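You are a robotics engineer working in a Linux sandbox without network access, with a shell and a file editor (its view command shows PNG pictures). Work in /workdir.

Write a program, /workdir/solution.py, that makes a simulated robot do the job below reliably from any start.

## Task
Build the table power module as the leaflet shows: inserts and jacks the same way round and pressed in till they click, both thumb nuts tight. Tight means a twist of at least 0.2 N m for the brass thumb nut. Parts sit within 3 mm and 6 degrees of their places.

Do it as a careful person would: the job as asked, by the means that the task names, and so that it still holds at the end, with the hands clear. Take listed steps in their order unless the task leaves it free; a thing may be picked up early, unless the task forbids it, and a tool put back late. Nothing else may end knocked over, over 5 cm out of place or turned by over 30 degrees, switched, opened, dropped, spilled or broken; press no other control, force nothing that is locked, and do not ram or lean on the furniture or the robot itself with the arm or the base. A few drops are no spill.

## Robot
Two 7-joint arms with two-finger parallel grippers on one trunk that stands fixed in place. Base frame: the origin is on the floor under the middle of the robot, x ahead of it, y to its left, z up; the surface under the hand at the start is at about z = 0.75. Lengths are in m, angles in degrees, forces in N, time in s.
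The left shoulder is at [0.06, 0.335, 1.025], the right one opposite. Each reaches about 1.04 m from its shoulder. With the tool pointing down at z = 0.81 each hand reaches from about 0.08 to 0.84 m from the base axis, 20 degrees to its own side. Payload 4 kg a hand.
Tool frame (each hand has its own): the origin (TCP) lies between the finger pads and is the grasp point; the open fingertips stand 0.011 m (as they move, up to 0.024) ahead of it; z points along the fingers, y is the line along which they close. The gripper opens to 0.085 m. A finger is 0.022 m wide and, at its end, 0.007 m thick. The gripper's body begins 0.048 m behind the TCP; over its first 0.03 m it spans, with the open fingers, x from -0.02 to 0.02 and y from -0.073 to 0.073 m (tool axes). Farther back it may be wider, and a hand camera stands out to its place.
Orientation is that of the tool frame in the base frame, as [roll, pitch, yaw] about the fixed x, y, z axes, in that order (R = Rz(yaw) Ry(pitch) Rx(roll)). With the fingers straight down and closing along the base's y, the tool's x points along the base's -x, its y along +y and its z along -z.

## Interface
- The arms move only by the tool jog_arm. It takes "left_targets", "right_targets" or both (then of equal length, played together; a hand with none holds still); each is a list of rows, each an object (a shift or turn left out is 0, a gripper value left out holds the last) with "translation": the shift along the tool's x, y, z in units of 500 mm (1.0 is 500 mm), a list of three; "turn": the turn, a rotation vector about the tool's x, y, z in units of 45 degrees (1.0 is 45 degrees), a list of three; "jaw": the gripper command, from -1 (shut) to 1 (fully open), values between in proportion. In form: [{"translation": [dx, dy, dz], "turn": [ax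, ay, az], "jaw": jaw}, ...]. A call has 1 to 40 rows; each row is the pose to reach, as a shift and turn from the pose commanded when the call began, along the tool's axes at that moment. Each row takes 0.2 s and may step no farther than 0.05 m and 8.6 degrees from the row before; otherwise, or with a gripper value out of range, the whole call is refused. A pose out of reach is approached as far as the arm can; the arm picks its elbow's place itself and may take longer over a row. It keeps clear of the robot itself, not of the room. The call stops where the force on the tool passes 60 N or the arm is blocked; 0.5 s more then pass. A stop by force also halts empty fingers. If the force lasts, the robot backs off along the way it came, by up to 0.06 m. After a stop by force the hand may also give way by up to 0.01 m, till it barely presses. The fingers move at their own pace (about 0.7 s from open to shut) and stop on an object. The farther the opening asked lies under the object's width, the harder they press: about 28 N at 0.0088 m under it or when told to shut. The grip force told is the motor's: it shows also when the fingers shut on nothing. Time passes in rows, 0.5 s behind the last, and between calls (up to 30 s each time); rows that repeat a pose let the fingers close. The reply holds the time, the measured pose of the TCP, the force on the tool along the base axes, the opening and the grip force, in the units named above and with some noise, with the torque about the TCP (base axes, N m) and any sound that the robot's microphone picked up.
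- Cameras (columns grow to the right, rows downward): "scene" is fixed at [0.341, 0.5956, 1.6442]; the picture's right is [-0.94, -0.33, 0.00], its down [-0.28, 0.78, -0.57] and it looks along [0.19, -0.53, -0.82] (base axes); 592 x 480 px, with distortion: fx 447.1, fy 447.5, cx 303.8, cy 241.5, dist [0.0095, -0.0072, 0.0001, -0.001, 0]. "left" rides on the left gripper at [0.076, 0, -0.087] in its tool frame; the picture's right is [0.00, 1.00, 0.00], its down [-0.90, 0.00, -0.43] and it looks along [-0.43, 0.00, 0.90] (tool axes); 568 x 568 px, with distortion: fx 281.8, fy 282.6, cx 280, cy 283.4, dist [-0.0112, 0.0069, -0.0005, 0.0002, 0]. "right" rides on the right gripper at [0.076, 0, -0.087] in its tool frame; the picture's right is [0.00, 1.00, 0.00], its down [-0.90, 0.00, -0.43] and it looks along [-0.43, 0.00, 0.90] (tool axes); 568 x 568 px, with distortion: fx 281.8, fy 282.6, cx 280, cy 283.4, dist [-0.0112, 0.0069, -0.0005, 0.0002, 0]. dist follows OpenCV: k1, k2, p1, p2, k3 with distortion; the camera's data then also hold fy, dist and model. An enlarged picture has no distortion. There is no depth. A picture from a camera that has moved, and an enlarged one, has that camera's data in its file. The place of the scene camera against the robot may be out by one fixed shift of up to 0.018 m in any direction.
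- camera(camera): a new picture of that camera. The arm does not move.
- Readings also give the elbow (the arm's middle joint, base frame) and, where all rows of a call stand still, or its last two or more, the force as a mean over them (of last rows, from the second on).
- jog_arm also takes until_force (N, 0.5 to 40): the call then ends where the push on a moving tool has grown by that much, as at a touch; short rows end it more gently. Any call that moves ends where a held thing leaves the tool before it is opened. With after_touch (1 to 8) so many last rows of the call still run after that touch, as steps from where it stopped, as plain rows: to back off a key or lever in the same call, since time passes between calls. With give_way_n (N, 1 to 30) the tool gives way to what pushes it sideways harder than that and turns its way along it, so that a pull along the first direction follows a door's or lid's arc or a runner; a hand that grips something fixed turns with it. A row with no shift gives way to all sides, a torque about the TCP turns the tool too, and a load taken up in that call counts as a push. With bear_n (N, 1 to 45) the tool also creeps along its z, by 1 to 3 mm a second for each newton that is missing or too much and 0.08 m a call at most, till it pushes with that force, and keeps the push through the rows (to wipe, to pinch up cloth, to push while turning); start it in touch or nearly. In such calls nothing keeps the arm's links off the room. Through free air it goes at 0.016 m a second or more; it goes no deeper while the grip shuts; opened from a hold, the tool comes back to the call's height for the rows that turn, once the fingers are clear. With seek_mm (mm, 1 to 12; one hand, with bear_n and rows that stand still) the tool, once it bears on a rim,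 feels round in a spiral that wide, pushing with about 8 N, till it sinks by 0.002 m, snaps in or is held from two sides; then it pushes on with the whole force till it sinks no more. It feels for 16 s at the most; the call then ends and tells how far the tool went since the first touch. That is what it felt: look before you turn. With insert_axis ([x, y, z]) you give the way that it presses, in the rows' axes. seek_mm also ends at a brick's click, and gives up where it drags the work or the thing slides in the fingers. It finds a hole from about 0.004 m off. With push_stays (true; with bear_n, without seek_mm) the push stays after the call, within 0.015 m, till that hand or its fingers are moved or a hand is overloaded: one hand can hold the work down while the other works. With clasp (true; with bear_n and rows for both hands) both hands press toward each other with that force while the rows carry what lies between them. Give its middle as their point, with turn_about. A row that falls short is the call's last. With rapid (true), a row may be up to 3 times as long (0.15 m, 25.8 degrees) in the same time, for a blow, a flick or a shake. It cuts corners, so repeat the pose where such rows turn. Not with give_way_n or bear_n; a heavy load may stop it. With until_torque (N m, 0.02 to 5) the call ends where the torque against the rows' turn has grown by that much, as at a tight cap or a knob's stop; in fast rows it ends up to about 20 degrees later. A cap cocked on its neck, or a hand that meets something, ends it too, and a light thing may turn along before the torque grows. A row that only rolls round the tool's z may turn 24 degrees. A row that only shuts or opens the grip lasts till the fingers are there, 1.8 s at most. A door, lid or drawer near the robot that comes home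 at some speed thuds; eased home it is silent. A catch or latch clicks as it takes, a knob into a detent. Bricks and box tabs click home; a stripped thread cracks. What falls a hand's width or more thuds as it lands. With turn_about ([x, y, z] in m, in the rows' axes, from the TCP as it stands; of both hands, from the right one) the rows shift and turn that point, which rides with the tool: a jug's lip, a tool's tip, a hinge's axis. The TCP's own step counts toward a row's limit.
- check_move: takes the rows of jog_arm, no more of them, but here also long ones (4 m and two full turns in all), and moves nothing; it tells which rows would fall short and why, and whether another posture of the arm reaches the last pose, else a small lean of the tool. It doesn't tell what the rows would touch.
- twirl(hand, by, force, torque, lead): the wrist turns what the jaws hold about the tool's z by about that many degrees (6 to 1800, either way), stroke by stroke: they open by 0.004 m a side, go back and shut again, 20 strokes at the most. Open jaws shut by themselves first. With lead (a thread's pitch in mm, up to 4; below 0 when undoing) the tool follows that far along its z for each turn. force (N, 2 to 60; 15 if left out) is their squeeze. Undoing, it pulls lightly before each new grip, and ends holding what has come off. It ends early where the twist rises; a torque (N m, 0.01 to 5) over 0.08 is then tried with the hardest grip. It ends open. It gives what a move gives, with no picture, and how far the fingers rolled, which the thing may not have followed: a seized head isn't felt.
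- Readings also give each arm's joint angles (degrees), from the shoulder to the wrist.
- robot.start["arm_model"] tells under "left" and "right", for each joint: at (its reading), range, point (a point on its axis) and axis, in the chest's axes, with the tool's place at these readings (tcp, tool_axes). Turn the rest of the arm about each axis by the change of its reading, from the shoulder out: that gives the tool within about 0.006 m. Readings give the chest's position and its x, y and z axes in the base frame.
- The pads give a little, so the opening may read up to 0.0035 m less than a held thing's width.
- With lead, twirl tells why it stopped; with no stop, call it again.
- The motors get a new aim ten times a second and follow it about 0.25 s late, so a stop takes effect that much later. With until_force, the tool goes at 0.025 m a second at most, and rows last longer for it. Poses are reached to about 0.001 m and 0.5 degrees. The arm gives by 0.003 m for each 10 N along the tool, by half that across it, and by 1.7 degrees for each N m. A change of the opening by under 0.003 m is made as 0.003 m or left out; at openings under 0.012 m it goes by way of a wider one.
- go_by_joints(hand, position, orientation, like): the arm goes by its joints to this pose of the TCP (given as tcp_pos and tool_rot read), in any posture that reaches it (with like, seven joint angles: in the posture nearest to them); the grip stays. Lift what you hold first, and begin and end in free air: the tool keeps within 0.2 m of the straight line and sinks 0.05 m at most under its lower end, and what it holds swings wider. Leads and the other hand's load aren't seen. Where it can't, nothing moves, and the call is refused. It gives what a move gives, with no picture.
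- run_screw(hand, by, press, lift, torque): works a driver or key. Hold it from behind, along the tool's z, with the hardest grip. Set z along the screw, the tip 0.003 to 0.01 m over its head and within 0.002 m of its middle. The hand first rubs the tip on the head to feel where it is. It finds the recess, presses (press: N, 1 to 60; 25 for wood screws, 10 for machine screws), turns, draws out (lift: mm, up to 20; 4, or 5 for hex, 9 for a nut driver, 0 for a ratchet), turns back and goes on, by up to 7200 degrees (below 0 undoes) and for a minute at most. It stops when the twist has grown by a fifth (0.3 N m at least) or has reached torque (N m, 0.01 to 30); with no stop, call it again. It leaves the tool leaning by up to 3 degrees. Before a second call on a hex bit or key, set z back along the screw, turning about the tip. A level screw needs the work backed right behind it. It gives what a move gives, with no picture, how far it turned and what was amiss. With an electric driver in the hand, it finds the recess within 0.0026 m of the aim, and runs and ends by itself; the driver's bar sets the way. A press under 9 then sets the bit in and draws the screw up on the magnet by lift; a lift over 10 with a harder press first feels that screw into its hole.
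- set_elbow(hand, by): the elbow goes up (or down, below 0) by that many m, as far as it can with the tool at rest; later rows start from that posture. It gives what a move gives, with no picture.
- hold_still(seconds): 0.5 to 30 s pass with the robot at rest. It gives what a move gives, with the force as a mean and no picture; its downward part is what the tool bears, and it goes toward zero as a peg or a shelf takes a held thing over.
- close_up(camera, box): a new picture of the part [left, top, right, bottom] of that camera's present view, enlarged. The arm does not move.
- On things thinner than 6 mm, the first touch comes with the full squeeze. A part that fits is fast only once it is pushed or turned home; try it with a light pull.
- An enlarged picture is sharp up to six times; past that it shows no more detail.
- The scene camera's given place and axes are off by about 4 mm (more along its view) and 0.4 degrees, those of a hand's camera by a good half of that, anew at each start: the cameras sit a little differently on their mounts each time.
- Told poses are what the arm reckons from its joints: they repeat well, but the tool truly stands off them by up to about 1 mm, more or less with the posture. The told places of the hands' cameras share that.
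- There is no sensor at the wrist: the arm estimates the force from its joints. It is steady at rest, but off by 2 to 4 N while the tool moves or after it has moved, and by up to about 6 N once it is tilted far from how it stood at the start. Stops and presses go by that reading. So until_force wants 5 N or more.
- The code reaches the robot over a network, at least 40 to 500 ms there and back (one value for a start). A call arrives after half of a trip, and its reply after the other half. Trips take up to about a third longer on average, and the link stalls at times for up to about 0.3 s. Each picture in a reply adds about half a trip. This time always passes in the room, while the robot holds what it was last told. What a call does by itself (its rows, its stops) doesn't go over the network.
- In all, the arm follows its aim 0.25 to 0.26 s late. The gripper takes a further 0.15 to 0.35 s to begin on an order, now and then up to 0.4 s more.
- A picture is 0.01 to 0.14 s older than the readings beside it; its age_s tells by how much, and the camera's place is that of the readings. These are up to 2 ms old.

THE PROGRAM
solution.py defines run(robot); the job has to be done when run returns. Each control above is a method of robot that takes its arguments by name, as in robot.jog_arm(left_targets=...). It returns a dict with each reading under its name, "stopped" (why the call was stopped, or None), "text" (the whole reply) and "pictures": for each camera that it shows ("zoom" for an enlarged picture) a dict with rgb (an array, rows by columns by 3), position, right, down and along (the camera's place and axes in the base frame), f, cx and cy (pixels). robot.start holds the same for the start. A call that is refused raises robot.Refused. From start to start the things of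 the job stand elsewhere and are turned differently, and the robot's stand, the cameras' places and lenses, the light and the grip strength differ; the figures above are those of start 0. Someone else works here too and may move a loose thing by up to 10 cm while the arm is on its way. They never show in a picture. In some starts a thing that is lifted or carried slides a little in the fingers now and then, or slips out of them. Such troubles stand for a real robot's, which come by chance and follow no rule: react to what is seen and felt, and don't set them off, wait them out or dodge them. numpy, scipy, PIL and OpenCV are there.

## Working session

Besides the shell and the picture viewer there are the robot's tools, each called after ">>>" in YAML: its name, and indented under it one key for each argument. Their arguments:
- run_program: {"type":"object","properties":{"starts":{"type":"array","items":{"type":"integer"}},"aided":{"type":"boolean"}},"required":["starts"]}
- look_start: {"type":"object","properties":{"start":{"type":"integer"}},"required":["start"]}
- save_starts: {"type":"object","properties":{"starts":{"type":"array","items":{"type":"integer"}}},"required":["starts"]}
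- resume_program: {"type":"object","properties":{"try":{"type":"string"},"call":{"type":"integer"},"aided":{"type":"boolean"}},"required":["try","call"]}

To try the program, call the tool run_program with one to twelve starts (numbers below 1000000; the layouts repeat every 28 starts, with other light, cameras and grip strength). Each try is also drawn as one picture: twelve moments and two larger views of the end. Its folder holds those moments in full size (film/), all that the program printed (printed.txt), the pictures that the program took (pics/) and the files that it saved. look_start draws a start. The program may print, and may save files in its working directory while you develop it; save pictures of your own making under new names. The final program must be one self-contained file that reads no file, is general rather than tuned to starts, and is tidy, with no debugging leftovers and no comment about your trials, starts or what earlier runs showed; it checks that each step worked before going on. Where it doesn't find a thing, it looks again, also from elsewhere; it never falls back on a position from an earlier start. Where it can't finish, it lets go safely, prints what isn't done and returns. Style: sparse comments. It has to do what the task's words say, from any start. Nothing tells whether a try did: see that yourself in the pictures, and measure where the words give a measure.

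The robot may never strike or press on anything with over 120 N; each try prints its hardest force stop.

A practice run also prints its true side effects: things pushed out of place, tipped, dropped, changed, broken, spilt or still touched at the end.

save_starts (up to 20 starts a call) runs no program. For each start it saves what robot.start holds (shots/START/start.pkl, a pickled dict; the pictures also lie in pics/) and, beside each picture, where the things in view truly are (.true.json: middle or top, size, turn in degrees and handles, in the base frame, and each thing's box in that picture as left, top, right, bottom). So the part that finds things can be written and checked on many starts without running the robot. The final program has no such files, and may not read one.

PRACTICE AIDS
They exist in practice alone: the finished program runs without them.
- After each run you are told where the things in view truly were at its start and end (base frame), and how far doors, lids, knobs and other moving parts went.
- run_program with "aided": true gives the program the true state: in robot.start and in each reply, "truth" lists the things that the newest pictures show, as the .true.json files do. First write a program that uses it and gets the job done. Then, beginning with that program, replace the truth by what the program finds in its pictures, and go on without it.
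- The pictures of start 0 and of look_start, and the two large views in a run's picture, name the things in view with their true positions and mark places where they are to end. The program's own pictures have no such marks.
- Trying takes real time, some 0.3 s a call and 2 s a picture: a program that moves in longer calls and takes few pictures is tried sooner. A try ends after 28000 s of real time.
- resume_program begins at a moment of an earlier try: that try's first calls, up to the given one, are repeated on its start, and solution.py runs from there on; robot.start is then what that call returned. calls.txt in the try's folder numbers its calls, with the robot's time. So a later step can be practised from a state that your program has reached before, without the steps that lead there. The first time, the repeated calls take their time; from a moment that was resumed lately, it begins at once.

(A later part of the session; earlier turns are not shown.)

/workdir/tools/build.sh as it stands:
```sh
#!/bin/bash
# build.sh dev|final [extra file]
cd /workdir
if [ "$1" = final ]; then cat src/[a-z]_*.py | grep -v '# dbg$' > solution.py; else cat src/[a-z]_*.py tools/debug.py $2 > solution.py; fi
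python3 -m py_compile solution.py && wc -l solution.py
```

```bash
cd /workdir && cat src/c_shapes.py src/d_vision.py
```

```text
# ---------------------------------------------------------------- shapes
# Every part has the channel's axes when it is in place: x away from the labelled side, y towards the gland, z up.

BODY, MARK = 0, 1


class Shape:
    """Edge points to match with pictures, and boxes for what a thing hides and blocks. Sizes are given in mm."""

    def __init__(self, name, colour, size, spacing):
        self.name, self.colour, self.half, self.spacing = name, colour, np.array(size) * MM / 2, spacing
        self.rows, self.rods, self.boxes = [], [], Boxes()

    def edge(self, point, along, face, other, bevel=0, crease=1, sign=0, group=BODY):
        self.rows.append([*(np.array(point) * MM), *along, *face, *other, bevel * MM, crease, sign, group])

    def spread(self, length):
        count = max(1, round(length / self.spacing))
        return ((np.arange(count) + 0.5) / count - 0.5) * length

    def block(self, centre, size, yaw=0):
        self.boxes += block(centre, size, yaw)
        return self

    def cuboid(self, radius):
        axes, inner = np.eye(3), self.half / MM - radius
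        for i, a, b in itertools.product(range(3), (-1, 1), (-1, 1)):
            face, other = a * axes[(i + 1) % 3], b * axes[(i + 2) % 3]
            for s in self.spread(2 * inner[i] - 1):
                self.edge((face + other) * inner + s * axes[i], axes[i], face, other, radius, 0.4)
        return self.block((0, 0, 0), 2 * self.half / MM)

    def outline(self, centre, size, corner=0.0, wall=0, face=1, **look):
        """A level rounded rectangle; wall is 1 on a body, -1 on a hole, 0 on a print; sign 1 is lighter outside."""
        inner = np.array([size[0] / 2 - corner, size[1] / 2 - corner, 0])
        points = []
        for quarter in range(4):
            axes = turn(Z, 90 * quarter)[:3, :3]
            out, along = axes[:, 0], axes[:, 1]
            length = 2 * inner @ np.abs(along)
            if length > 0.9:
                points += [(out * (inner + corner) + s * along, out) for s in self.spread(length - 0.4)]
            if corner:
                for angle in self.spread(corner * np.pi / 2) / corner + np.pi / 4:
                    slant = np.cos(angle) * out + np.sin(angle) * along
                    points.append(((out + along) * inner + corner * slant, slant))
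        for point, out in points:
            self.edge(point + centre, np.cross(face * Z, out), face * Z, wall * out if wall else face * Z, **look)
        return self

    def circle(self, centre, radius, **look):
        return self.outline(centre, (2 * radius, 2 * radius), radius, **look)

    def mark(self, x, y, size, sign, corner=0.0):
        return self.outline((x, y, self.half[2] / MM), size, corner, sign=sign, group=MARK)

    def rod(self, x, y, radius, low, high):
        """An upright cylinder, of which the two flanks show."""
        self.rods += [(x * MM, y * MM, ((low + high) / 2 + s) * MM, side * radius * MM)
                      for s in self.spread(high - low) for side in (-1, 1)]
        for yaw in (0, 45, 90, 135):
            self.block((x, y, (low + high) / 2), (1.94 * radius, 0.8 * radius, high - low), yaw)
        return self

    def done(self):
        self.rows, self.rods = np.array(self.rows), np.reshape(self.rods, (-1, 4))
        self.points, self.along, self.face, self.other = (self.rows[:, i:i + 3] for i in (0, 3, 6, 9))
        self.bevel, self.crease, self.sign, self.group = self.rows[:, 12:].T
        self.skin = self.points + self.bevel[:, None] * (self.face + self.other)
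        return self

    def joined(self, other, offset):
        """This shape with another one added at that offset."""
        both = copy.copy(self)
        both.rows = np.vstack([self.rows, other.rows + np.pad(offset, (0, 13))])
        both.rods = np.vstack([self.rods, other.rods + np.pad(offset, (0, 1))])
        both.boxes = self.boxes + other.boxes.moved(pose(offset))
        return both.done()

    def edges(self, T, eye):
        """Edge points seen from the eye: place, sideways direction, polarity, group and weight."""
        eye = apply(inverse(T), eye)
        sight = unit(eye - self.points)
        facing, beside = dot(self.face, sight), dot(self.other, sight)
        across = unit(np.cross(self.along, sight))
        middle = unit(self.face + self.other)
        rim = np.minimum(facing, beside) < 0.05
        outward = across * np.sign(dot(across, middle))[:, None]
        points = self.points + self.bevel[:, None] * np.where(rim[:, None], outward, middle)
        weight = (np.maximum(facing, beside) > np.where(self.group == MARK, 0.3, 0.05)) \
            * np.where(rim, 1.0, self.crease) * np.linalg.norm(np.cross(self.along, sight), axis=1) ** 2
        sign, group = self.sign, self.group
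        if len(self.rods):
            flank = np.cross(Z, unit(eye - self.rods[:, :3]))
            points = np.vstack([points, self.rods[:, :3] + self.rods[:, 3:] * unit(flank)])
            across = np.vstack([across, unit(flank)])
            weight = np.concatenate([weight, dot(flank, flank)])
            sign, group = (np.concatenate([v, np.zeros(len(flank))]) for v in (sign, group))
        keep = weight > 0.05
        if len(self.boxes.poses) > 1:
            keep[keep] = ~self.boxes.grown(-0.5 * MM).hide(points[keep], eye)
        return apply(T, points[keep]), across[keep] @ T[:3, :3].T, sign[keep], group[keep], weight[keep]


def insert_shape(name, colour):
    return Shape(f'{name} insert', colour, (45, 45, 38), 1.6).cuboid(0.8)


def jack_shape(colour):
    jack = Shape(f'{colour} jack', colour, (16.6, 14.6, 28), 1.0).cuboid(0.6)
    port = np.array([(5.95, 5.8), (-1.9, 5.8), (-1.9, 2.9), (-5.3, 2.9)])
    port = np.vstack([port, port[::-1] * (1, -1)])
    for a, b in zip(port, np.roll(port, -1, 0)):
        along = unit(b - a)
        for s in jack.spread(np.linalg.norm(b - a) - 0.4):
            jack.edge((*((a + b) / 2 + s * along), 14), (*along, 0), Z, Z, sign=1, group=MARK)
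    return jack.done()


def nut_shape():
    nut = Shape('thumb nut', 'yellow', (26, 26, 15), 1.2).rod(0, 0, 12.9, -1.2, 6.7).rod(0, 0, 8, -7.5, -2)
    nut.circle((0, 0, 7.5), 12.05).circle((0, 0, -7.5), 8, wall=1, face=-1)
    nut.circle((0, 0, 6.5), 12.8, wall=1, crease=0).circle((0, 0, -1.2), 12.6, wall=1, face=-1)
    nut.circle((0, 0, 7.5), 3.3, sign=1, group=MARK).circle((0, 0, -7.5), 3.3, face=-1, sign=1, group=MARK)
    return nut.done()


def frame_shape():
    frame = Shape('face frame', 'grey', (58, 364, 12), 3.0)
    frame.outline((0, 0, 6), (58.2, 364.2), 8.5).outline((0, 0, 6), (46.2, 286.6))
    frame.outline((0, 0, -6), (58.2, 364.2), 8.5, wall=1, face=-1, crease=0)
    for side in (-1, 1):
        frame.block((26.07 * side, 0, 0), (5.85, 350, 12)).block((0, 162.6 * side, 0), (55, 38.7, 12))
        frame.circle((0, STUD * side, 6), 3.4, sign=1, group=MARK)
    return frame.done()


def channel_shape():
    """The origin is in the middle of the channel's top."""
    channel = Shape('channel', 'grey', (96, 364, 76), 3.0)
    channel.outline((0, 0, 0), (58, 364), 5, wall=1).outline((0, 0, -32), (96, 364), wall=1)
    channel.block((0, 0, -35), (96, 364, 6)).block(GLAND, (22, 18, 22))
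    for y in BAYS:
        channel.outline((0, y, 0), (45.5, 45.5), wall=-1).block((0, y - 24, -13), (46, 2.5, 26))
        for offset in (-12, 0, 12):
            channel.outline((0, y + offset, -25.8), (16, 4), group=MARK)
    channel.spacing = 1.5
    for side in (-1, 1):
        channel.block((25.87 * side, 0, -18), (6.25, 356, 36)).block((0, 162.3 * side, -18), (56, 39.2, 36))
        channel.rod(0, STUD * side, 3, 0, 27).circle((0, STUD * side, 28), 2)
    return channel.done()


BAYS, STUD, GLAND = [(2.5 - i) * 48 for i in range(6)], 164, (0, 191, -19)
SWITCH = insert_shape('switch', 'red').mark(0, 0, (34.4, 22), 1, 3).mark(0, 0, (31.8, 19.3), -1, 2) \
    .mark(8.7, 0, (8.3, 1.5), -1).mark(-8.5, 0, (8.2, 8.2), -1, 4.1).mark(-8.5, 0, (6, 6), 1, 3).done()
SOCKET = insert_shape('socket', 'grey').mark(0, 0, (36.4, 36.4), -1, 18.2).mark(4.6, 6.4, (8.7, 2.6), 1) \
    .mark(4.6, -6.5, (7.8, 2.6), 1).mark(-7.8, 0, (5.6, 5.6), 1, 2.8).done()
CHARGER = insert_shape('charger', 'blue').mark(8.3, 0, (7.3, 15.6), -1).mark(8.3, 0, (5.5, 13.8), 1) \
    .mark(-8.1, 0, (4.8, 11), -1, 2.4).mark(-8.1, 0, (3.4, 9.6), 1, 1.7).done()
DATA = insert_shape('data', 'grey').mark(0, 10.5, (17.2, 15.2), 1).mark(0, -10.5, (17.2, 15.2), 1) \
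    .mark(-15.5, 10.5, (6, 12), 0).mark(-15.5, -10.5, (6, 12), 0).done()
INSERTS, JACKS = (SWITCH, SOCKET, CHARGER, DATA), (jack_shape('yellow'), jack_shape('green'))
NUT, FRAME, CHANNEL = nut_shape(), frame_shape(), channel_shape()
BOARD = Shape('board', 'grey', (310, 800, 8), 6.0).block((0, 0, 0), (310, 800, 8)) \
    .outline((0, 0, 4), (310, 800), wall=1).done()

# The leaflet's steps: each part and where its middle ends, from the channel's origin.
STEPS = [(shape, pose((0, y * MM, z * MM))) for shape, y, z in (
    *zip((SWITCH, SOCKET, SOCKET, SOCKET, CHARGER, DATA), BAYS, [-7] * 6),
    (JACKS[0], BAYS[5] + 10.5, 10), (JACKS[1], BAYS[5] - 10.5, 10),
    (FRAME, 0, 6), (NUT, STUD, 19.5), (NUT, -STUD, 19.5))]


def finger_boxes(opening):
    """The fingers and their links, in the tool frame."""
    tip, side, boxes = tip_ahead(opening) / MM, opening / MM / 2, Boxes()
    for s in (-1, 1):
        boxes += block((0, s * (side + 3.5), tip - 7), (22, 7, 14)) + block((0, s * (side + 5.5), tip - 26), (22, 11, 24))
        boxes += block((0, s * (side + 13), tip - 49), (27, 28, 22)) + block((0, s * (side / 2 + 30), -63), (40, 44, 30))
    return boxes


PALM = block((0, 0, -95), (76, 100, 54)) + block((0, 0, -235), (90, 90, 230))
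EYE = np.array([0.076, 0, -0.087])
CAMERA = block((0, 0, -10), (48, 48, 30)).moved(pose(EYE) @ turn(Y, -25.5))


# ---------------------------------------------------------------- pictures

FREE = (0.02, 0.02, 0.02, 30, 30, 30)
LEVEL = (0.02, 0.02, 1e-6, 1e-4, 1e-4, 30)


def chroma(rgb):
    """Redness and blueness against green, which light and shade hardly change."""
    level = np.log(rgb + 3)
    return np.stack([level[..., 0] - level[..., 1], level[..., 2] - level[..., 1]], -1)


def board_chroma(rgb):
    """The greenest of the colours that fill much of the picture."""
    tints = chroma(cv2.GaussianBlur(rgb, (0, 0), 1.5))[rgb[..., 1] >= np.percentile(rgb[..., 1], 35)]
    greens = tints[np.argsort(tints @ (1, 0.5))[:len(tints) // 8]]
    for _ in range(3):
        distance = np.linalg.norm(tints - np.median(greens, 0), axis=1)
        greens = tints[distance < distance.min() + 0.12]
    return np.median(greens, 0)


def colour_share(tint, colour):
    """From 0 to 1, how surely a chroma, taken against that of the board, has the colour."""
    red, blue = tint[..., 0], tint[..., 1]
    margin = {'red': lambda: np.minimum(red - 0.62, blue + 0.4),
              'blue': lambda: blue - 0.4,
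              'yellow': lambda: np.minimum(-0.45 - blue, red + 0.12),
              'green': lambda: np.minimum(-0.2 - red - 0.4 * blue, np.minimum(-0.02 - red, 0.1 - blue)),
              'grey': lambda: 2 * np.minimum(np.minimum(blue - 0.1, 0.42 - blue), np.minimum(red - 0.08, 0.5 - red))}
    return np.clip(0.5 + margin[colour]() / 0.25, 0, 1).astype(np.float32)


class View:
    """A picture from a hand's camera, with the boxes that hide things in it."""

    def __init__(self, picture, tool, opening, mount, board):
        self.picture, self.tool, self.board = picture, tool, board
        self.rgb = np.asarray(picture['rgb'], np.float32)
        axes = np.stack([picture['right'], picture['down'], picture['along']], 1)
        self.told = pose(picture['position'], Rotation.from_matrix(axes).as_matrix())
        self.camera = self.told @ mount
        self.hand = (finger_boxes(opening) + PALM).grown(1.5 * MM).moved(tool)

    @property
    def eye(self):
        return self.camera[:3, 3]

    def pixels(self, points):
        p = self.picture
        local = (points - self.eye) @ self.camera[:3, :3]
        x, y = np.moveaxis(np.clip(local[..., :2] / np.maximum(local[..., 2:], 1e-4), -2, 2), -1, 0)
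        if p.get('dist') is not None:
            k1, k2, p1, p2, k3 = p['dist']
            r = x * x + y * y
            radial = 1 + r * (k1 + r * (k2 + r * k3))
            x, y = x * radial + 2 * p1 * x * y + p2 * (r + 2 * x * x), y * radial + p1 * (r + 2 * y * y) + 2 * p2 * x * y
        return np.stack([p['cx'] + p['f'] * x, p['cy'] + p.get('fy', p['f']) * y], -1) - 0.5

    def grain(self, point):
        """The size of a pixel at that point."""
        return max((point - self.eye) @ self.camera[:3, 2], 0.02) / self.picture['f']

    def inside(self, points):
        uv = self.pixels(points)
        return np.all((uv > 4) & (uv < np.array(self.rgb.shape[1::-1]) - 5), -1)

    def shows(self, points, boxes=Boxes()):
        seen = self.inside(points)
        seen[seen] = ~(self.hand + boxes).hide(points[seen], self.eye)
        return seen

    def sample(self, image, points):
        uv = self.pixels(points).astype(np.float32)
        return cv2.remap(image, uv, None, cv2.INTER_LINEAR, borderMode=cv2.BORDER_REPLICATE)

    def onto(self, points, height):
        """Where the sight lines through the points meet a level plane."""
        return self.eye + (points - self.eye) * (height - self.eye[2]) / (points[..., 2:] - self.eye[2])

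    @functools.lru_cache(7)
    def share(self, colour):
        return colour_share(chroma(cv2.GaussianBlur(self.rgb, (0, 0), 1.0)) - self.board, colour)

    def image(self, colour):
        """The picture, for a strongly coloured part with that colour as a fourth channel."""
        return self.rgb if colour == 'grey' else np.dstack([self.rgb, self.share(colour)])

    @functools.lru_cache(7)
    def gradient(self, colour, blur):
        across, down = gradients(self.image(colour), blur)
        return across, down, noise_level(across, down)


def gradients(image, blur):
    smooth = cv2.GaussianBlur(image, (0, 0), blur)
    level = 2 * np.sqrt(cv2.GaussianBlur(smooth, (0, 0), 3 * blur + 1) + 6)
    level[..., 3:] = 0.12
    return [cv2.Sobel(smooth, -1, *order, scale=blur / 8) / level for order in ((1, 0), (0, 1))]


def noise_level(across, down):
    return max(2.5 * float(np.median(np.sqrt(np.sum(across[::3, ::3] ** 2 + down[::3, ::3] ** 2, -1)))), 0.03)


def find_edges(view, shape, T, reach, boxes=Boxes()):
    """For each visible edge point of the shape, the sideways offset and clearness of the best edge within reach."""
    points, across, sign, group, weight = shape.edges(T, view.eye)
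    seen = view.shows(points, boxes)
    points, across, sign, group, weight = (v[seen] for v in (points, across, sign, group, weight))
    if len(points) < 8:
        return None
    grain = view.grain(points.mean(0))
    reach = max(reach, 1.6 * grain)
    blur = max([b for b in (1.5, 3) if b * grain < reach / 3.5], default=0.9)
    step = max(0.6 * blur * grain, reach / 20)
    offsets = step * np.arange(-np.ceil(reach / step) - 1, np.ceil(reach / step) + 1.5)
    samples = points[:, None] + offsets[:, None] * across[:, None]
    gx, gy, noise = view.gradient(shape.colour, blur)
    gx, gy = view.sample(gx, samples), view.sample(gy, samples)
    tangent = unit(view.pixels(points + 1e-4 * np.cross(across, unit(points - view.eye))) - view.pixels(points))
    tx, ty = tangent.T[:, :, None, None]
    normal = tangent[:, ::-1] * [-1, 1]
    flip = np.sign(dot(normal, view.pixels(points + 1e-4 * across) - view.pixels(points)))
    over, along = tx * gy - ty * gx, tx * gx + ty * gy
    strength = np.linalg.norm(over, axis=-1)
    clear = np.maximum(strength - 1.5 * np.linalg.norm(along, axis=-1), 0)
    clear = clear ** 2 / (clear ** 2 + noise ** 2) * (over[..., :3].sum(-1) * (sign * flip)[:, None] >= 0)
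    peak = (strength[:, 1:-1] >= strength[:, :-2]) & (strength[:, 1:-1] > strength[:, 2:])
    merit = peak * clear[:, 1:-1] * (strength[:, 1:-1] + 1e-6) ** 0.25 * np.exp(-(offsets[1:-1] / reach) ** 2)
    rows, best = np.arange(len(points)), merit.argmax(1) + 1
    before, top, after = (strength[rows, best + i] for i in (-1, 0, 1))
    offset = offsets[best] + step * np.clip(0.5 * (after - before) / (2 * top - before - after + 1e-9), -0.5, 0.5)
    return dict(points=points, across=across, group=group, weight=weight, offset=offset, reach=reach, grain=grain,
                clear=clear[rows, best] * (merit.max(1) > 0))


def motion_rows(edges, origin, axes):
    """How the edge points move sideways for each shift along and turn about the axes."""
    return np.hstack([edges['across'] @ axes, np.cross(edges['points'] - origin, edges['across']) @ axes * np.pi / 180])


def solve_robustly(rows, offset, weight, scale, stiffness, so_far):
    change = np.zeros(rows.shape[1])
    for shrink in (1.0, 0.6, 0.4, 0.3):
        trust = weight / (1 + ((offset - rows @ change) / (scale * shrink)) ** 2) ** 2 / (0.5 * MM) ** 2
        change = np.linalg.solve(rows.T @ (rows * trust[:, None]) + np.diag(stiffness),
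                                 rows.T @ (trust * offset) - stiffness * so_far)
    return change


class Fit:
    """A pose with the share of body and mark edges that were found there, and the evidence in all."""

    def __init__(self, shape, T, views, boxes=Boxes()):
        self.shape, self.pose = shape, T
        hits, seen = np.zeros(2), np.zeros(2)
        for view in views:
            edges = find_edges(view, shape, T, 0.7 * MM, boxes)
            if edges is not None:
                hit = edges['clear'] * np.exp(-(edges['offset'] / max(0.55 * MM, 1.1 * edges['grain'])) ** 4)
                group = edges['group'].astype(int)
                hits += np.bincount(group, edges['weight'] * hit, 2)
                seen += np.bincount(group, edges['weight'], 2)
        self.seen = seen * shape.spacing
        self.body, self.mark = hits / np.maximum(seen, 1)
        self.surplus = (hits - 0.4 * seen) * shape.spacing
        self.evidence = self.surplus.sum()


def refine(shape, T, views, spread=FREE, axes=np.eye(3), reaches=(3, 2, 1.3, 0.8, 0.6), boxes=Boxes()):
    """Fits the pose to the edges in the views; spread is how far it may stray along and about the axes."""
    total = np.zeros(6)
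    for reach in reaches:
        found = [e for e in (find_edges(v, shape, T, reach * MM, boxes) for v in views) if e is not None]
        if not found:
            break
        change = solve_robustly(np.vstack([motion_rows(e, T[:3, 3], axes) for e in found]),
                                np.concatenate([e['offset'] for e in found]),
                                np.concatenate([e['weight'] * e['clear'] for e in found]),
                                np.concatenate([e['reach'] + 0 * e['offset'] for e in found]),
                                1 / np.square(spread), total)
        total += change
        T = shifted(turned(T, turn(axes @ change[3:], 1)), axes @ change[:3])
    return Fit(shape, T, views, boxes)


def find_mount(views, channel, board):
    """How the camera sits on its mount and where the channel is, from views taken from several sides."""
    mount, total = np.eye(4), np.zeros(12)
    poses = [channel, board]
    stiffness = 1 / np.square([0.003] * 3 + [0.3] * 3 + [0.01, 0.01, 2] * 2)
    for reach in (6, 4, 2.5, 1.5, 1, 0.7, 0.6):
        rows, offset, weight, scale = [], [], [], []
        for view, (i, shape) in itertools.product(views, enumerate((CHANNEL, BOARD))):
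            view.camera = view.told @ mount
            edges = find_edges(view, shape, poses[i], reach * MM)
            if edges is not None:
                part = np.zeros((len(edges['offset']), 12))
                part[:, :6] = -motion_rows(edges, view.eye, view.camera[:3, :3])
                part[:, 6 + 3 * i:9 + 3 * i] = motion_rows(edges, poses[i][:3, 3], np.eye(3))[:, [0, 1, 5]]
                rows.append(part)
                offset.append(edges['offset'])
                weight.append(edges['weight'] * edges['clear'] * min(1, 0.5 * MM / edges['grain']) * (1 - 0.7 * i))
                scale.append(edges['reach'] + 0 * edges['offset'])
        change = solve_robustly(np.vstack(rows), *map(np.concatenate, (offset, weight, scale)), stiffness, total)
        total += change
        mount = mount @ pose(change[:3]) @ turn(change[3:6], 1)
        poses = [shifted(turned(T, turn(Z, yaw)), [x, y, 0]) for T, (x, y, yaw) in zip(poses, change[6:].reshape(2, 3))]
    for view in views:
        view.camera = view.told @ mount
    return mount, poses[0]
```

```bash
cd /workdir && cat src/e_search.py src/f_plan.py
```

```text
# ---------------------------------------------------------------- finding things

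QUARTERS = [turn(Z, 90 * i) for i in range(4)]
FACES_UP = [np.eye(4), turn(X, 90), turn(Y, 90)]
FILLING = np.array(list(itertools.product((-0.75, -0.25, 0.25, 0.75), repeat=3)))
FRAME_PLAY = (0.02, 0.02, 0.004, 2, 4, 30)


def grid(centre, half, cell):
    steps = cell * np.arange(-half, half)
    return centre + steps[:, None, None] * X + steps[None, :, None] * Y


def flattened(view, image, points, cell):
    """The image as it falls on a level grid of points."""
    ratio = cell / view.grain(points.mean((0, 1)))
    return view.sample(cv2.GaussianBlur(image, (0, 0), min(0.4 * ratio, 4)) if ratio > 1.2 else image, points)


def edge_field(view, shape, centre, half, cell, boxes):
    """On a level grid, how clearly an edge passes, with twice its direction as the phase."""
    points = grid(centre, 2 * half, cell / 2)
    gx, gy = gradients(flattened(view, view.image(shape.colour), points, cell / 2), 1.2)
    seen = view.shows(points[::2, ::2], boxes)
    noise = noise_level(gx[::2, ::2][seen][None], gy[::2, ::2][seen][None]) if seen.any() else 1.0
    if shape is NUT:
        noise = 0.6  # brass mirrors its surroundings: go by the outline of its colour
    power = np.sum(gx * gx + gy * gy, -1) + (2 * noise) ** 2
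    real, imaginary = (cv2.GaussianBlur(v / power, (0, 0), 1.5)[::2, ::2]
                       for v in (np.sum(gy * gy - gx * gx, -1), np.sum(2 * gx * gy, -1)))
    return ((real + 1j * imaginary) * seen).astype(np.complex64)


def search(view, shape, poses, centre, radius, cell, boxes):
    """The poses, each shifted level by up to radius to where its edges match best; the best match first."""
    half = fft.next_fast_len(int((radius + 1.3 * np.linalg.norm(shape.half)) / cell) + 2)
    field = fft.fft2(edge_field(view, shape, centre, half, cell, boxes))
    steps = np.arange(-int(radius / cell), int(radius / cell) + 1)
    allowed = np.hypot(steps[:, None], steps) * cell <= radius
    matches = []
    for T in poses:
        points, across, _, _, weight = shape.edges(T, view.eye)
        flat = view.onto(points, centre[2])
        along = view.onto(points + 1e-4 * np.cross(across, unit(points - view.eye)), centre[2]) - flat
        cells = np.round((flat - centre)[:, :2] / cell).astype(int) + half
        template = np.zeros(field.shape, np.complex64)
        np.add.at(template, tuple(cells.T % (2 * half)), -weight * np.exp(2j * np.arctan2(along[:, 1], along[:, 0])))
        score = fft.ifft2(field * np.conj(fft.fft2(template))).real[np.ix_(steps, steps)] * allowed
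        i, j = np.unravel_index(score.argmax(), score.shape)
        moved = view.onto(view.onto(T[:3, 3], centre[2]) + cell * np.array([steps[i], steps[j], 0]), T[2, 3])
        matches.append((score[i, j] - 0.15 * weight.sum(), pose(moved, T[:3, :3])))
    return [T for _, T in sorted(matches, key=lambda m: -m[0])]


def attitudes(shape, stage):
    """Ways that a part may lie: first flat on a face, then leaning a little, then anyhow."""
    if shape is NUT:
        rings = ((0, 90, 180), (18, 36, 54, 72), (108, 126, 144, 162))[stage]
        return [turn(Z, yaw) @ turn(Y, tilt) for tilt in rings
                for yaw in np.linspace(0, 360, 1 + int(22 * np.sin(np.radians(tilt))), endpoint=False)]
    if stage == 2:
        return [pose(axes=R) for R in Rotation.random(900, random_state=0).as_matrix()]
    faces, span = (FACES_UP, 180) if shape in JACKS else (FACES_UP[:2], 360)
    leans = [turn(turn(Z, a)[:3, 0], 22 if shape in JACKS else 15) for a in range(0, 360, 60)] if stage else [np.eye(4)]
    return [lean @ turn(Z, yaw) @ face for lean in leans for face in faces for yaw in range(0, span, 10)]


def look_alikes(shape, T):
    """Poses in which the part has about the same outline."""
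    if shape in (NUT, FRAME):
        return [T, T @ turn(X, 180)] if shape is NUT else [T]
    return [T @ flip @ quarter for flip in (np.eye(4), turn(X, 180)) for quarter in QUARTERS]


def tilt(T):
    """By how much the nearest face is out of level."""
    return np.degrees(np.arccos(min(np.abs(T[2, :3]).max(), 1)))


def levelled(shape, T):
    up = T[2, :3]
    if shape is NUT:
        normal = np.sign(up[2]) * Z if abs(up[2]) > 0.7 else unit(up * [1, 1, 0])
    else:
        normal = np.sign(up) * (np.abs(up) == np.abs(up).max())
    return turned(T, swing(T[:3, :3] @ normal, Z))


def best(fits):
    return max(fits, key=lambda f: f.evidence)


def rested(fit, views, boxes):
    """A picture tells distance poorly: move the part along the line of sight until it rests on something."""
    shape, T, eye = fit.shape, fit.pose, views[-1].eye

    def lowered(T):
        for _ in range(3):
            gap = boxes.gaps_below(apply(T, shape.skin)).min()
            T = pose(eye + (T[:3, 3] - eye) * (1 + gap / (eye[2] - T[2, 3])), T[:3, :3])
        return T

    options = [(0.7 * fit.evidence, fit)]
    for start, spread in ((levelled(shape, T), LEVEL), (T, (0.02, 0.02, 1e-6, 30, 30, 30))):
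        if apart(start, T)[1] < 15:
            for _ in range(2):
                option = refine(shape, lowered(start), views, spread, reaches=(1.3, 0.8, 0.6), boxes=boxes)
                start = option.pose
            points = apply(start, shape.skin)
            lies_flat = spread is LEVEL and boxes.gaps_below(points[points[:, 2] < points[:, 2].min() + MM]).max() < 2 * MM
            if apart(start, T)[0] < 0.08 * np.linalg.norm(eye - T[:3, 3]):
                options.append((option.evidence * (1.6 if lies_flat else 1.05 if spread is LEVEL else 1), option))
    return max(options, key=lambda o: o[0])[1]


def polish(shape, T, views, boxes):
    """The best resting pose near T, whichever way round the part is."""
    T = refine(shape, T, views, boxes=boxes).pose
    fits = [refine(shape, V, views, reaches=(1.3, 0.8, 0.6), boxes=boxes) for V in look_alikes(shape, T)]
    fit = best(rested(f, views, boxes) for f in sorted(fits, key=lambda f: -f.evidence)[:2])
    return best(Fit(shape, V, views, boxes) for V in look_alikes(shape, fit.pose))


def locate(shapes, view, point, boxes, radius):
    """Searches the view round the point for any of the parts; the best fit, which may be a poor one."""
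    boxes, fits = boxes.near(point, 0.14), []
    beneath = np.array([view.onto(point, height) for height in (BOARD_TOP + 0.012, BOARD_TOP + 0.065)]) * (1, 1, 0) + Z
    floors = 1 - boxes.gaps_below(beneath)
    floors = floors if floors[1] > floors[0] + 0.02 else floors[:1]
    for stage in range(3):
        for shape, floor in itertools.product(shapes, floors):
            centre = view.onto(point, floor + 1.6 * shape.half.min())
            poses = [pose(view.onto(centre, floor + np.abs(A[2, :3]) @ shape.half), A[:3, :3])
                     for A in attitudes(shape, stage)]
            matches = search(view, shape, poses, centre, radius, (1.1 if shape in INSERTS else 0.8) * MM, boxes)
            rough = best(refine(shape, T, [view], reaches=(3, 2, 1.3, 0.8), boxes=boxes) for T in matches[:6])
            fits.append(polish(shape, rough.pose, [view], boxes))
        if best(fits).body > 0.8 and (best(fits).seen[MARK] < 10 or best(fits).mark > 0.7):
            break
    return best(fits)


def cover(view, shape, T, boxes):
    """How much of the part's visible outline is filled with its colour; None where little of it shows."""
    points = apply(shape.boxes.moved(T).poses, FILLING * shape.boxes.halves[:, None]).reshape(-1, 3)
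    seen = view.shows(points, boxes)
    return float(view.sample(view.share(shape.colour), points[seen][None]).mean()) if seen.mean() > 0.5 else None


def patches(view, shape, points, allowed, cell, boxes):
    """Points of a grid on the table in front of which there is an unexplained patch of the part's colour."""
    size = int(round(1.7 * shape.half.min() / cell)) | 1
    share = flattened(view, view.share(shape.colour), points, cell) * allowed
    coloured = share > 0.1
    share[coloured] *= view.shows(points[coloured], boxes)
    density, found = cv2.blur(share, (size, size)), []
    while density.max() > 0.5:
        wide = cv2.GaussianBlur(np.maximum(density - 0.3, 0), (0, 0), size / 3) * (density > 0.5)
        point = points[np.unravel_index(wide.argmax(), wide.shape)]
        found.append(point)
        density[np.linalg.norm(points - point, axis=-1) < 2 * shape.half.max()] = 0
    return found


def find_board(views):
    """The pose of the green board, or None if the views do not show the whole of it."""
    cell = 4 * MM
    points = grid(np.array([0.6, 0, BOARD_TOP]), 190, cell)
    green = np.zeros(points.shape[:2], bool)
    for view in views:
        tint = flattened(view, chroma(cv2.GaussianBlur(view.rgb, (0, 0), 1.5)) - view.board, points, cell)
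        green |= view.shows(points) & (np.hypot(tint[..., 0], 0.6 * tint[..., 1]) < 0.13)
    green = cv2.morphologyEx(green.astype(np.uint8), cv2.MORPH_OPEN, np.ones((3, 3)))
    count, labels, stats, _ = cv2.connectedComponentsWithStats(cv2.morphologyEx(green, cv2.MORPH_CLOSE, np.ones((9, 9))))
    if count < 2:
        return None
    area = points[labels == 1 + stats[1:, cv2.CC_STAT_AREA].argmax()]
    (x, y), size, yaw = cv2.minAreaRect(area[:, :2].astype(np.float32))
    if np.abs(np.sort(size) - 2 * BOARD.half[:2]).max() > 0.03:
        return None
    T = pose((x, y, TABLE + BOARD.half[2])) @ turn(Z, wrap(2 * (yaw + 90 * (size[0] > size[1]))) / 2)
    return refine(BOARD, T, views, LEVEL, reaches=(15, 10, 6, 4)).pose


def find_frame(view, centre, boxes):
    """The best fit of the frame, on the board or on the module, anywhere within reach of the centre."""
    starts = []
    for height in (BOARD_TOP, BOARD_TOP + 0.025, BOARD_TOP + 0.05):
        middle = np.array([centre[0], centre[1], height + FRAME.half[2]])
        poses = [pose(middle) @ turn(Z, yaw) for yaw in np.arange(-90, 90, 2.0)]
        starts += search(view, FRAME, poses, middle + FRAME.half[2] * Z, 0.33, 4 * MM, boxes)[:3]
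        fit = best(refine(FRAME, T, [view], FRAME_PLAY, T[:3, :3], (8, 5, 3, 2, 1.3), boxes) for T in starts)
        if fit.body > 0.8:
            break
    return fit


# ---------------------------------------------------------------- what is where

CERTAIN = 26


class Part:
    """A loose part, with a score for each kind and way round that has its outline."""

    def __init__(self, guesses, looks=0):
        self.guesses, self.looks = sorted(guesses, key=lambda g: -g[0]), looks
        score, self.shape, self.pose = self.guesses[0]
        self.sure = len(guesses) == 1 or score - self.guesses[1][0] > CERTAIN

    @classmethod
    def seen(cls, fit, view, boxes, earlier=None):
        guesses = []
        for shape in INSERTS if fit.shape in INSERTS else [fit.shape]:
            for T in [fit.pose] if shape in (NUT, FRAME) else look_alikes(shape, fit.pose):
                body, marks = Fit(shape, T, [view], boxes).surplus
                # Glare can wipe out a print, so marks that are not seen count for little.
                score = max(marks, -20) + 4 * (shape is fit.shape) if shape in INSERTS else max(3 * marks, -20) + body
                if earlier:
                    score += earlier.belief(shape, T) + (apart(T, earlier.pose)[1] < 30)
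                elif shape in INSERTS:
                    score += 12 * T[2, 2]
                guesses.append((score, shape, T))
        return cls(guesses, earlier.looks + 1 if earlier else 0)

    def belief(self, shape, T=None):
        """By how much that kind, and that way round, falls behind the best guess."""
        scores = [score for score, other, V in self.guesses if other is shape and (T is None or apart(T, V)[1] < 30)]
        return max([-45] + [score - self.guesses[0][0] for score in scores])

    @property
    def doubtful(self):
        """Whether more has to be seen before it is worth taking; of a jack, the end with the port is enough."""
        if self.shape in JACKS:
            return max(self.belief(self.shape, self.pose @ turn(axis, 180)) for axis in (X, Y)) > -12
        return not self.sure

    def moved(self, by):
        return Part([(score, shape, by @ T) for score, shape, T in self.guesses])

    @property
    def position(self):
        return self.pose[:3, 3]

    @property
    def boxes(self):
        return self.shape.boxes.moved(self.pose)


BOARD_PLACE = pose((-0.010, 0, -0.042))
LEAFLET = block((20, 0, 153), (40, 420, 306)).moved(pose((0.165, 0, -0.004)) @ turn(Y, 30))


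class Scene:
    """The board with the module as far as it is built, the leaflet behind it, and the loose parts."""

    def __init__(self, channel):
        self.channel, self.module, self.built, self.loose = channel, CHANNEL, [], []

    @property
    def board(self):
        return self.channel @ BOARD_PLACE

    @property
    def front(self):
        """The board's pose with x pointing away from the robot."""
        return self.board @ turn(Z, 180 * (self.channel[0, 0] < 0))

    def things(self, but=None):
        return sum((part.boxes for part in self.loose if part is not but), Boxes())

    def solids(self, but=None):
        return self.module.boxes.moved(self.channel) + BOARD.boxes.moved(self.board) + self.things(but)

    def obstacles(self, but=None):
        table = Boxes(pose((0.6, 0, TABLE - 0.5)), (1, 1, 0.5))
        return self.solids(but) + self.things(but).grown(2 * MM) + LEAFLET.moved(self.front).grown(8 * MM) + table

    def explained(self, shape):
        """What hides the table or accounts for a patch of that part's colour."""
        built = sum((other.boxes.moved(place) for other, place in self.built if other.colour == shape.colour), Boxes())
        module = self.module.boxes if shape.colour == 'grey' else built
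        return (module.moved(self.channel) + self.things()).grown(4 * MM) + LEAFLET.moved(self.front).grown(5 * MM)

    def add(self, shape, place):
        self.built.append((shape, place))
        self.module = self.module.joined(shape, place[:3, 3])

    def taken(self, shape, point):
        """Whether a part of that size that is already known has its middle about there."""
        fitted = [apply(self.channel, place[:3, 3]) for other, place in self.built if np.all(other.half == shape.half)]
        return any(np.linalg.norm(point - middle) < 0.015 for middle in fitted) \
            or len(self.things().near(point, 3 * MM).poses) > 0

    def on_module(self):
        return [part for part in self.loose
                if np.all(np.abs(apply(inverse(self.channel), part.position))[:2] < (0.04, 0.19))]

    def rests(self, but):
        """Free places on the table in front of the board, where both arms reach."""
        places = [apply(self.front, np.array([-BOARD.half[0] - ahead, 0, 0])) * X + (0, y, TABLE)
                  for ahead in (0.06, 0.11) for y in (0, 0.07, -0.07, 0.14, -0.14)]
        return [place for place in places if not len(self.things(but).near(place, 0.065).poses)][:5]


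# ---------------------------------------------------------------- grasps

LIFT = 0.045


def hand_boxes(opening):
    return finger_boxes(opening) + (PALM + CAMERA).grown(3 * MM)


def lowest(poses, points):
    return (poses[..., 2, :3] @ points.T).min(-1) + poses[..., 2, 3]


def grasps(shape, T):
    """Tool poses in the part's frame, the widths that they grip, and the cost of how little of it the pads cover."""
    up, found = T[2, :3], []
    if shape is NUT:
        closings = [turn(Z, angle)[:3, :3] @ unit(np.cross(Z, up + 0.02 * X)) for angle in range(0, 360, 15)]
    else:
        closings = [X, -X] if shape is FRAME else [X, -X, Y, -Y, Z, -Z]
    shifts = {FRAME: (0, 25, -25, 50, -50), NUT: (0, 5, -5, 9, -9)}.get(shape, (0, 4, -4) if shape in JACKS else (0,))
    offsets = np.array(list(itertools.product(shifts, np.arange(-13, 6) if shape in INSERTS else np.arange(-6, 6)))) * MM
    steps = np.linspace(-1, 1, 15)
    for y in closings:
        if abs(y @ up) > 0.36:
            continue
        a = -Z if abs(y[2]) < 0.5 else X
        b = np.cross(y, a)
        if shape is NUT:
            width, enough, face = 2 * shape.half[0], 0.9, (2.7 + 4.7 * steps[:, None]) * MM * Z
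        else:
            sides = np.minimum([np.abs(a) @ shape.half, np.abs(b) @ shape.half], 0.065)
            face = (steps[:, None, None] * sides[0] * a + steps[:, None] * sides[1] * b).reshape(-1, 3)
            width, enough = 2 * np.abs(y) @ shape.half, 0.13 if shape in INSERTS else 0.45 if shape in JACKS else 0.08
        for pitch in range(0, 360, 5):
            z = turn(y, pitch)[:3, :3] @ a
            if z @ up > -0.4:
                continue
            x = np.cross(y, z)
            across, along = face @ x - offsets[:, :1], face @ z - offsets[:, 1:]
            covered = np.mean(np.clip((0.0105 - np.abs(across)) / 0.003, 0, 1) * np.clip(-along / 0.003, 0, 1), 1) / enough
            for (shift, depth), share in zip(offsets[covered > 0.55], covered[covered > 0.55]):
                G = pose(shift * x + (depth - tip_ahead(width)) * z, np.stack([x, y, z], 1))
                found.append((G, width, 3 * max(1 - share, 0) - 20 * depth + 20 * abs(shift)))
    return [np.array(column) for column in zip(*found)]


def upwards(tool):
    """The steepest direction in which the open fingers slide past what is between them."""
    return unit(Z - tool[2, 1] * tool[:3, 1])


def is_free(tool, width, opening, obstacles, own=Boxes()):
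    """Whether the hand can come down to the pose and close there."""
    sweep, obstacles = 0.08 * upwards(tool), obstacles.near(tool[:3, 3], 0.42)
    return (finger_boxes(width).moved(tool).clearance(obstacles.near(tool[:3, 3], 0.1)) > 1.2 * MM
            and hand_boxes(opening).moved(tool).clearance(obstacles + own, sweep) > 1.2 * MM)


Plan = collections.namedtuple('Plan', 'cost arm part grasp width opening target final')


def moves(scene, arms, part, targets, final, replaced=None):
    """Ways to take the part to one of the target poses, all of one attitude; the cheapest first."""
    shape, obstacles = part.shape, scene.obstacles(replaced or part)
    G, width, cost = grasps(shape, part.pose)
    pick, keep = part.pose @ G, np.ones(len(G), bool)
    for T in (part.pose, targets[0]):
        floor = lowest(T, shape.skin)
        keep &= lowest(T @ G, finger_boxes(width.min()).corners()) > floor - (MM if tilt(T) > 2 else -MM)
        keep &= lowest(T @ G, (PALM + CAMERA).corners()) > floor + 0.025
    if final or shape is FRAME:
        lean = between(G[:, :3, 2], -Z)
        keep &= (lean < 16) & ((np.abs(G[:, 0, 1]) > 0.99) | (shape is NUT))
        cost = cost + lean / (2 if shape is NUT else 6)
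    cost = cost + sum((between((T @ G)[:, :3, 2], -Z) / 45) ** 2 for T in (part.pose, targets[0]))
    options = []
    for arm in arms:
        own = cost + arm.strain(pick) + arm.strain(pose(LIFT * Z) @ pick) + arm.detour(pick)
        order = [i for i in np.argsort(own) if keep[i] and np.isfinite(own[i])][:600]
        put = targets[None] @ G[order][:, None]
        total = own[order, None] + arm.strain(put) + arm.strain(pose(LIFT * Z) @ put)
        total += np.abs(arm.joints(put)[0][..., 6] - arm.joints(pick[order])[0][:, 6:]) / (100 if shape is FRAME else 400)
        total += 0.02 * np.arange(len(targets)) / 12
        options += [(total[k, j] + extra, arm, order[k], j, slack) for k, j in np.argwhere(np.isfinite(total))
                    for slack, extra in ((0.013, 0), (0.007, 1))]
    reachable = functools.cache(lambda i, slack: is_free(pick[i], width[i], width[i] + slack, obstacles, part.boxes))
    placeable = functools.cache(lambda i, j: is_free(targets[j] @ G[i], width[i], width[i] + 0.008, obstacles))
    for total, arm, i, j, slack in sorted(options, key=lambda o: o[0]):
        if reachable(i, slack) and placeable(i, j):
            yield Plan(total, arm, part, G[i], width[i], width[i] + slack, targets[j], final)


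def rest_poses(scene, part, face):
    """Poses on the free places with that side up."""
    attitude = swing(face, Z) if face[2] > -0.5 else turn(X, 180)
    yaws = (0, 180) if part.shape is FRAME else range(0, 360, 30)
    height = -lowest(attitude, part.shape.skin)
    poses = [pose(place + height * Z) @ turn(Z, yaw) @ attitude for place in scene.rests(part) for yaw in yaws]
    others = scene.things(part)
    return np.array([T for T in poses if part.shape.boxes.moved(T).clearance(others) > 0.02])


def next_move(scene, arms, part, goals, regrasps=2, replaced=None):
    """The first move of the shortest way to a goal (without goals: to any rest in front of the board)."""
    shape, up = part.shape, part.pose[2, :3]
    if goals is not None and part.sure and up[2] > (0.998 if shape is NUT or shape in JACKS else 0.9):
        plan = next(moves(scene, arms, part, goals, True, replaced), None)
        if plan:
            return plan
    sides = [unit(up * [1, 1, 0] + 1e-3 * X)] if shape is NUT else [] if shape is FRAME else [X, -X, Y, -Y]
    for count, faces in enumerate(([Z], sorted(sides, key=lambda face: -face @ up))[:regrasps]):
        for face in faces:
            targets, failed = rest_poses(scene, replaced or part, face), set()
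            for plan in moves(scene, arms, part, targets, False, replaced) if len(targets) else ():
                if plan.target.tobytes() not in failed:
                    moved = Part([(0, shape, plan.target)])
                    if goals is None or next_move(scene, arms, moved, goals, count, replaced or part):
                        return plan._replace(cost=plan.cost + 10 * (count + 1))
                    failed.add(plan.target.tobytes())
                    if len(failed) > 12:
                        break
    return None
```

```bash
cd /workdir && cat tools/sum.sh && tools/sum.sh 024 | cut -c1-260 | head -90; ls runs* | head -40
```

```text
#!/bin/bash
for r in /workdir/runs/$1*; do echo "== $(basename $r)"; 
grep -E "pop|crack|thud|TROUBLE|FREE|rejected|pull " $r/log.txt | grep -v "held thing left" | sed -E 's/ +/ /g' | cut -c1-90 | head -${2:-6}
awk '$3=="stroke"{if($4==0&&s){print s; s=""}; if($5>0||last>0&&$4>0)s=s" s"$4":"$5; last=$5} END{print s}' $r/log.txt | tr '\n' '|'; grep "inspect thumb" $r/log.txt | sed -E 's/.*\[ *[^ ]+ +[^ ]+ +([^ ]+) *\].*/\1/' | tr '\n' ' '; echo " noclick $(grep -c 'pressed.* 0$' $r/log.txt) sought $(grep -c sought $r/log.txt)"; done
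== 024_start250
 288 #134 FREE the socket insert slipped out
 315 #149 TROUBLE the socket insert was missed
 335 #160 rejected
 335 #161 rejected
 335 #162 rejected
 335 #163 rejected
 s12:1 s13:2| s12:1 s13:2|5.14 -0.83 5. -1.11  noclick 4 sought 0
== 024_start251
 272 #145 rejected
 s11:1 s12:2| s12:1 s13:0 s14:1 s15:2|5.4 -0.78 5.05 -0.94  noclick 0 sought 0
== 024_start252
 s12:1 s13:2| s12:1 s13:2|5.83 -0.33 5.22 -0.76  noclick 0 sought 0
== 024_start253
 520 #284 TROUBLE the thumb nut was missed
 s10:1 s11:0 s12:1 s13:2| s12:1 s13:2|5.17 -0.86 5.18 -0.81  noclick 0 sought 0
== 024_start254
 281 #139 rejected
 296 #144 FREE the charger insert slipped out
 356 #178 FREE the data insert slipped out
 s12:1 s13:2| s11:1 s12:2|4.98 -1.07 4.97 -1.02  noclick 2 sought 1
== 024_start255
 41 #22 rejected
 137 #63 rejected
 257 #118 > jog_arm ['heard: pop']
 818 #352 rejected
 s12:1 s13:2| s12:1 s13:2|4.82 -1.2 4.89 -1.29  noclick 2 sought 0
== 024_start256
 38 #17 rejected
 218 #105 TROUBLE the socket insert was missed
 709 #326 FREE the thumb nut slipped out
 s12:1 s13:2| s10:1 s11:0 s12:1 s13:2|5.75 -0.15 6.86 5.22 -0.98  noclick 0 sought 2
== 024_start257
 s12:1 s13:2| s12:1 s13:2|4.72 -1.2 4.96 -1.2  noclick 2 sought 0
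003_start0
004_start0
005_start0
006_start0
007_start0
009_start0
009_start28
009_start56
009_start84
010_start0
010_start28
010_start56
010_start84
011_start28
012_start28
013_start28
014_start112
014_start113
014_start115
014_start117
014_start119
014_start126
015_start196
015_start197
016_start224
016_start225
016_start226
016_start227
016_start228
016_start229
017_start230
017_start231
017_start232
017_start233
017_start234
017_start235
018_start234
019_start234
020_start234
021_start232
```

```bash
cd /workdir && cat tools/ed.py tools/harness.sh && tools/build.sh final && awk 'length>120{print FILENAME":"FNR": "length}' src/*.py | while IFS=: read f n l; do sed -n "${n}p" $f | grep -v '# dbg$' | sed "s|^|$(basename $f):$n:$l |"; done; python3 - <<'E'
import ast,re,collections
s=open('solution.py').read(); t=ast.parse(s)
names=collections.Counter(re.findall(r'[A-Za-z_]\w*',s))
for n in ast.walk(t):
    if isinstance(n,(ast.FunctionDef,ast.ClassDef)) and names[n.name]<2: print('unused def',n.name)
    if isinstance(n,ast.Name) and isinstance(n.ctx,ast.Store) and names[n.id]<2: print('unused name',n.id)
    if isinstance(n,ast.Attribute) and isinstance(n.ctx,ast.Store) and names[n.attr]<2: print('unused attr',n.attr)
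    if isinstance(n,ast.FunctionDef):
        loads={x.id for x in ast.walk(n) if isinstance(x,ast.Name) and isinstance(x.ctx,ast.Load)}
        for a in n.args.args:
            if a.arg not in loads and a.arg not in('self','cls'): print('unused arg',n.name,a.arg)
        for x in ast.walk(n):
            if isinstance(x,ast.Name) and isinstance(x.ctx,ast.Store) and x.id not in loads and x.id!='_': print('unused local',n.name,x.id)
loads=collections.Counter(n.attr for n in ast.walk(t) if isinstance(n,ast.Attribute) and isinstance(n.ctx,ast.Load))
for n in ast.walk(t):
    if isinstance(n,ast.Attribute) and isinstance(n.ctx,ast.Store) and not loads[n.attr]: print('attr never read',n.attr)
E
python3 --version; python3 -m pyflakes --version 2>&1 | head -1
```

```text
class Ed:
    def __init__(s,f): s.p='/workdir/src/'+f; s.s=open(s.p).read()
    def rep(s,a,b):
        assert s.s.count(a)==1,(s.s.count(a),a); s.s=s.s.replace(a,b); return s
    def span(s,a,b,new):
        assert s.s.count(a)==1,a; i=s.s.index(a); j=s.s.index(b,i+1) if b else len(s.s); s.s=s.s[:i]+new+s.s[j:]; return s
    def save(s): open(s.p,'w').write(s.s)
#!/bin/bash
# harness.sh file : dev build with run() replaced by that file's
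cd /workdir; tools/build.sh dev >/dev/null; cat $1 >> solution.py
1778 solution.py
a_geometry.py:139: 122         a, b = np.broadcast_arrays(self.poses[:, None, :3, :3].swapaxes(-1, -2), others.poses[:, :3, :3].swapaxes(-1, -2))
b_arm.py:33: 124         return pose(self.reading('tcp_pos'), Rotation.from_euler('xyz', self.reading('tool_rot'), degrees=True).as_matrix())
c_shapes.py:181: 122         boxes += block((0, s * (side + 3.5), tip - 7), (22, 7, 14)) + block((0, s * (side + 5.5), tip - 26), (22, 11, 24))
c_shapes.py:182: 121         boxes += block((0, s * (side + 13), tip - 49), (27, 28, 22)) + block((0, s * (side / 2 + 30), -63), (40, 44, 30))
d_vision.py:59: 121             x, y = x * radial + 2 * p1 * x * y + p2 * (r + 2 * x * x), y * radial + p1 * (r + 2 * y * y) + 2 * p2 * x * y
e_search.py:112: 123             lies_flat = spread is LEVEL and boxes.gaps_below(points[points[:, 2] < points[:, 2].min() + MM]).max() < 2 * MM
e_search.py:176: 121     count, labels, stats, _ = cv2.connectedComponentsWithStats(cv2.morphologyEx(green, cv2.MORPH_CLOSE, np.ones((9, 9))))
f_plan.py:132: 121     offsets = np.array(list(itertools.product(shifts, np.arange(-13, 6) if shape in INSERTS else np.arange(-6, 6)))) * MM
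f_plan.py:151: 123             covered = np.mean(np.clip((0.0105 - np.abs(across)) / 0.003, 0, 1) * np.clip(-along / 0.003, 0, 1), 1) / enough
f_plan.py:193: 122         total += np.abs(arm.joints(put)[0][..., 6] - arm.joints(pick[order])[0][:, 6:]) / (100 if shape is FRAME else 400)
g_job.py:118: 121             return refine(scene.module, shifted(scene.channel, shift * MM * Y), views, (0.02, 0.02, 3e-4, 0.01, 0.01, 2),
g_job.py:460: 123         goal = self.register([view] + views, shape.boxes.moved(shifted(goal, catch / 2 * Z)).grown(catch / 2 + MM)) @ place
unused def run
unused def __add__
attr never read tool
Python 3.13.15
python3.13: No module named pyflakes
```

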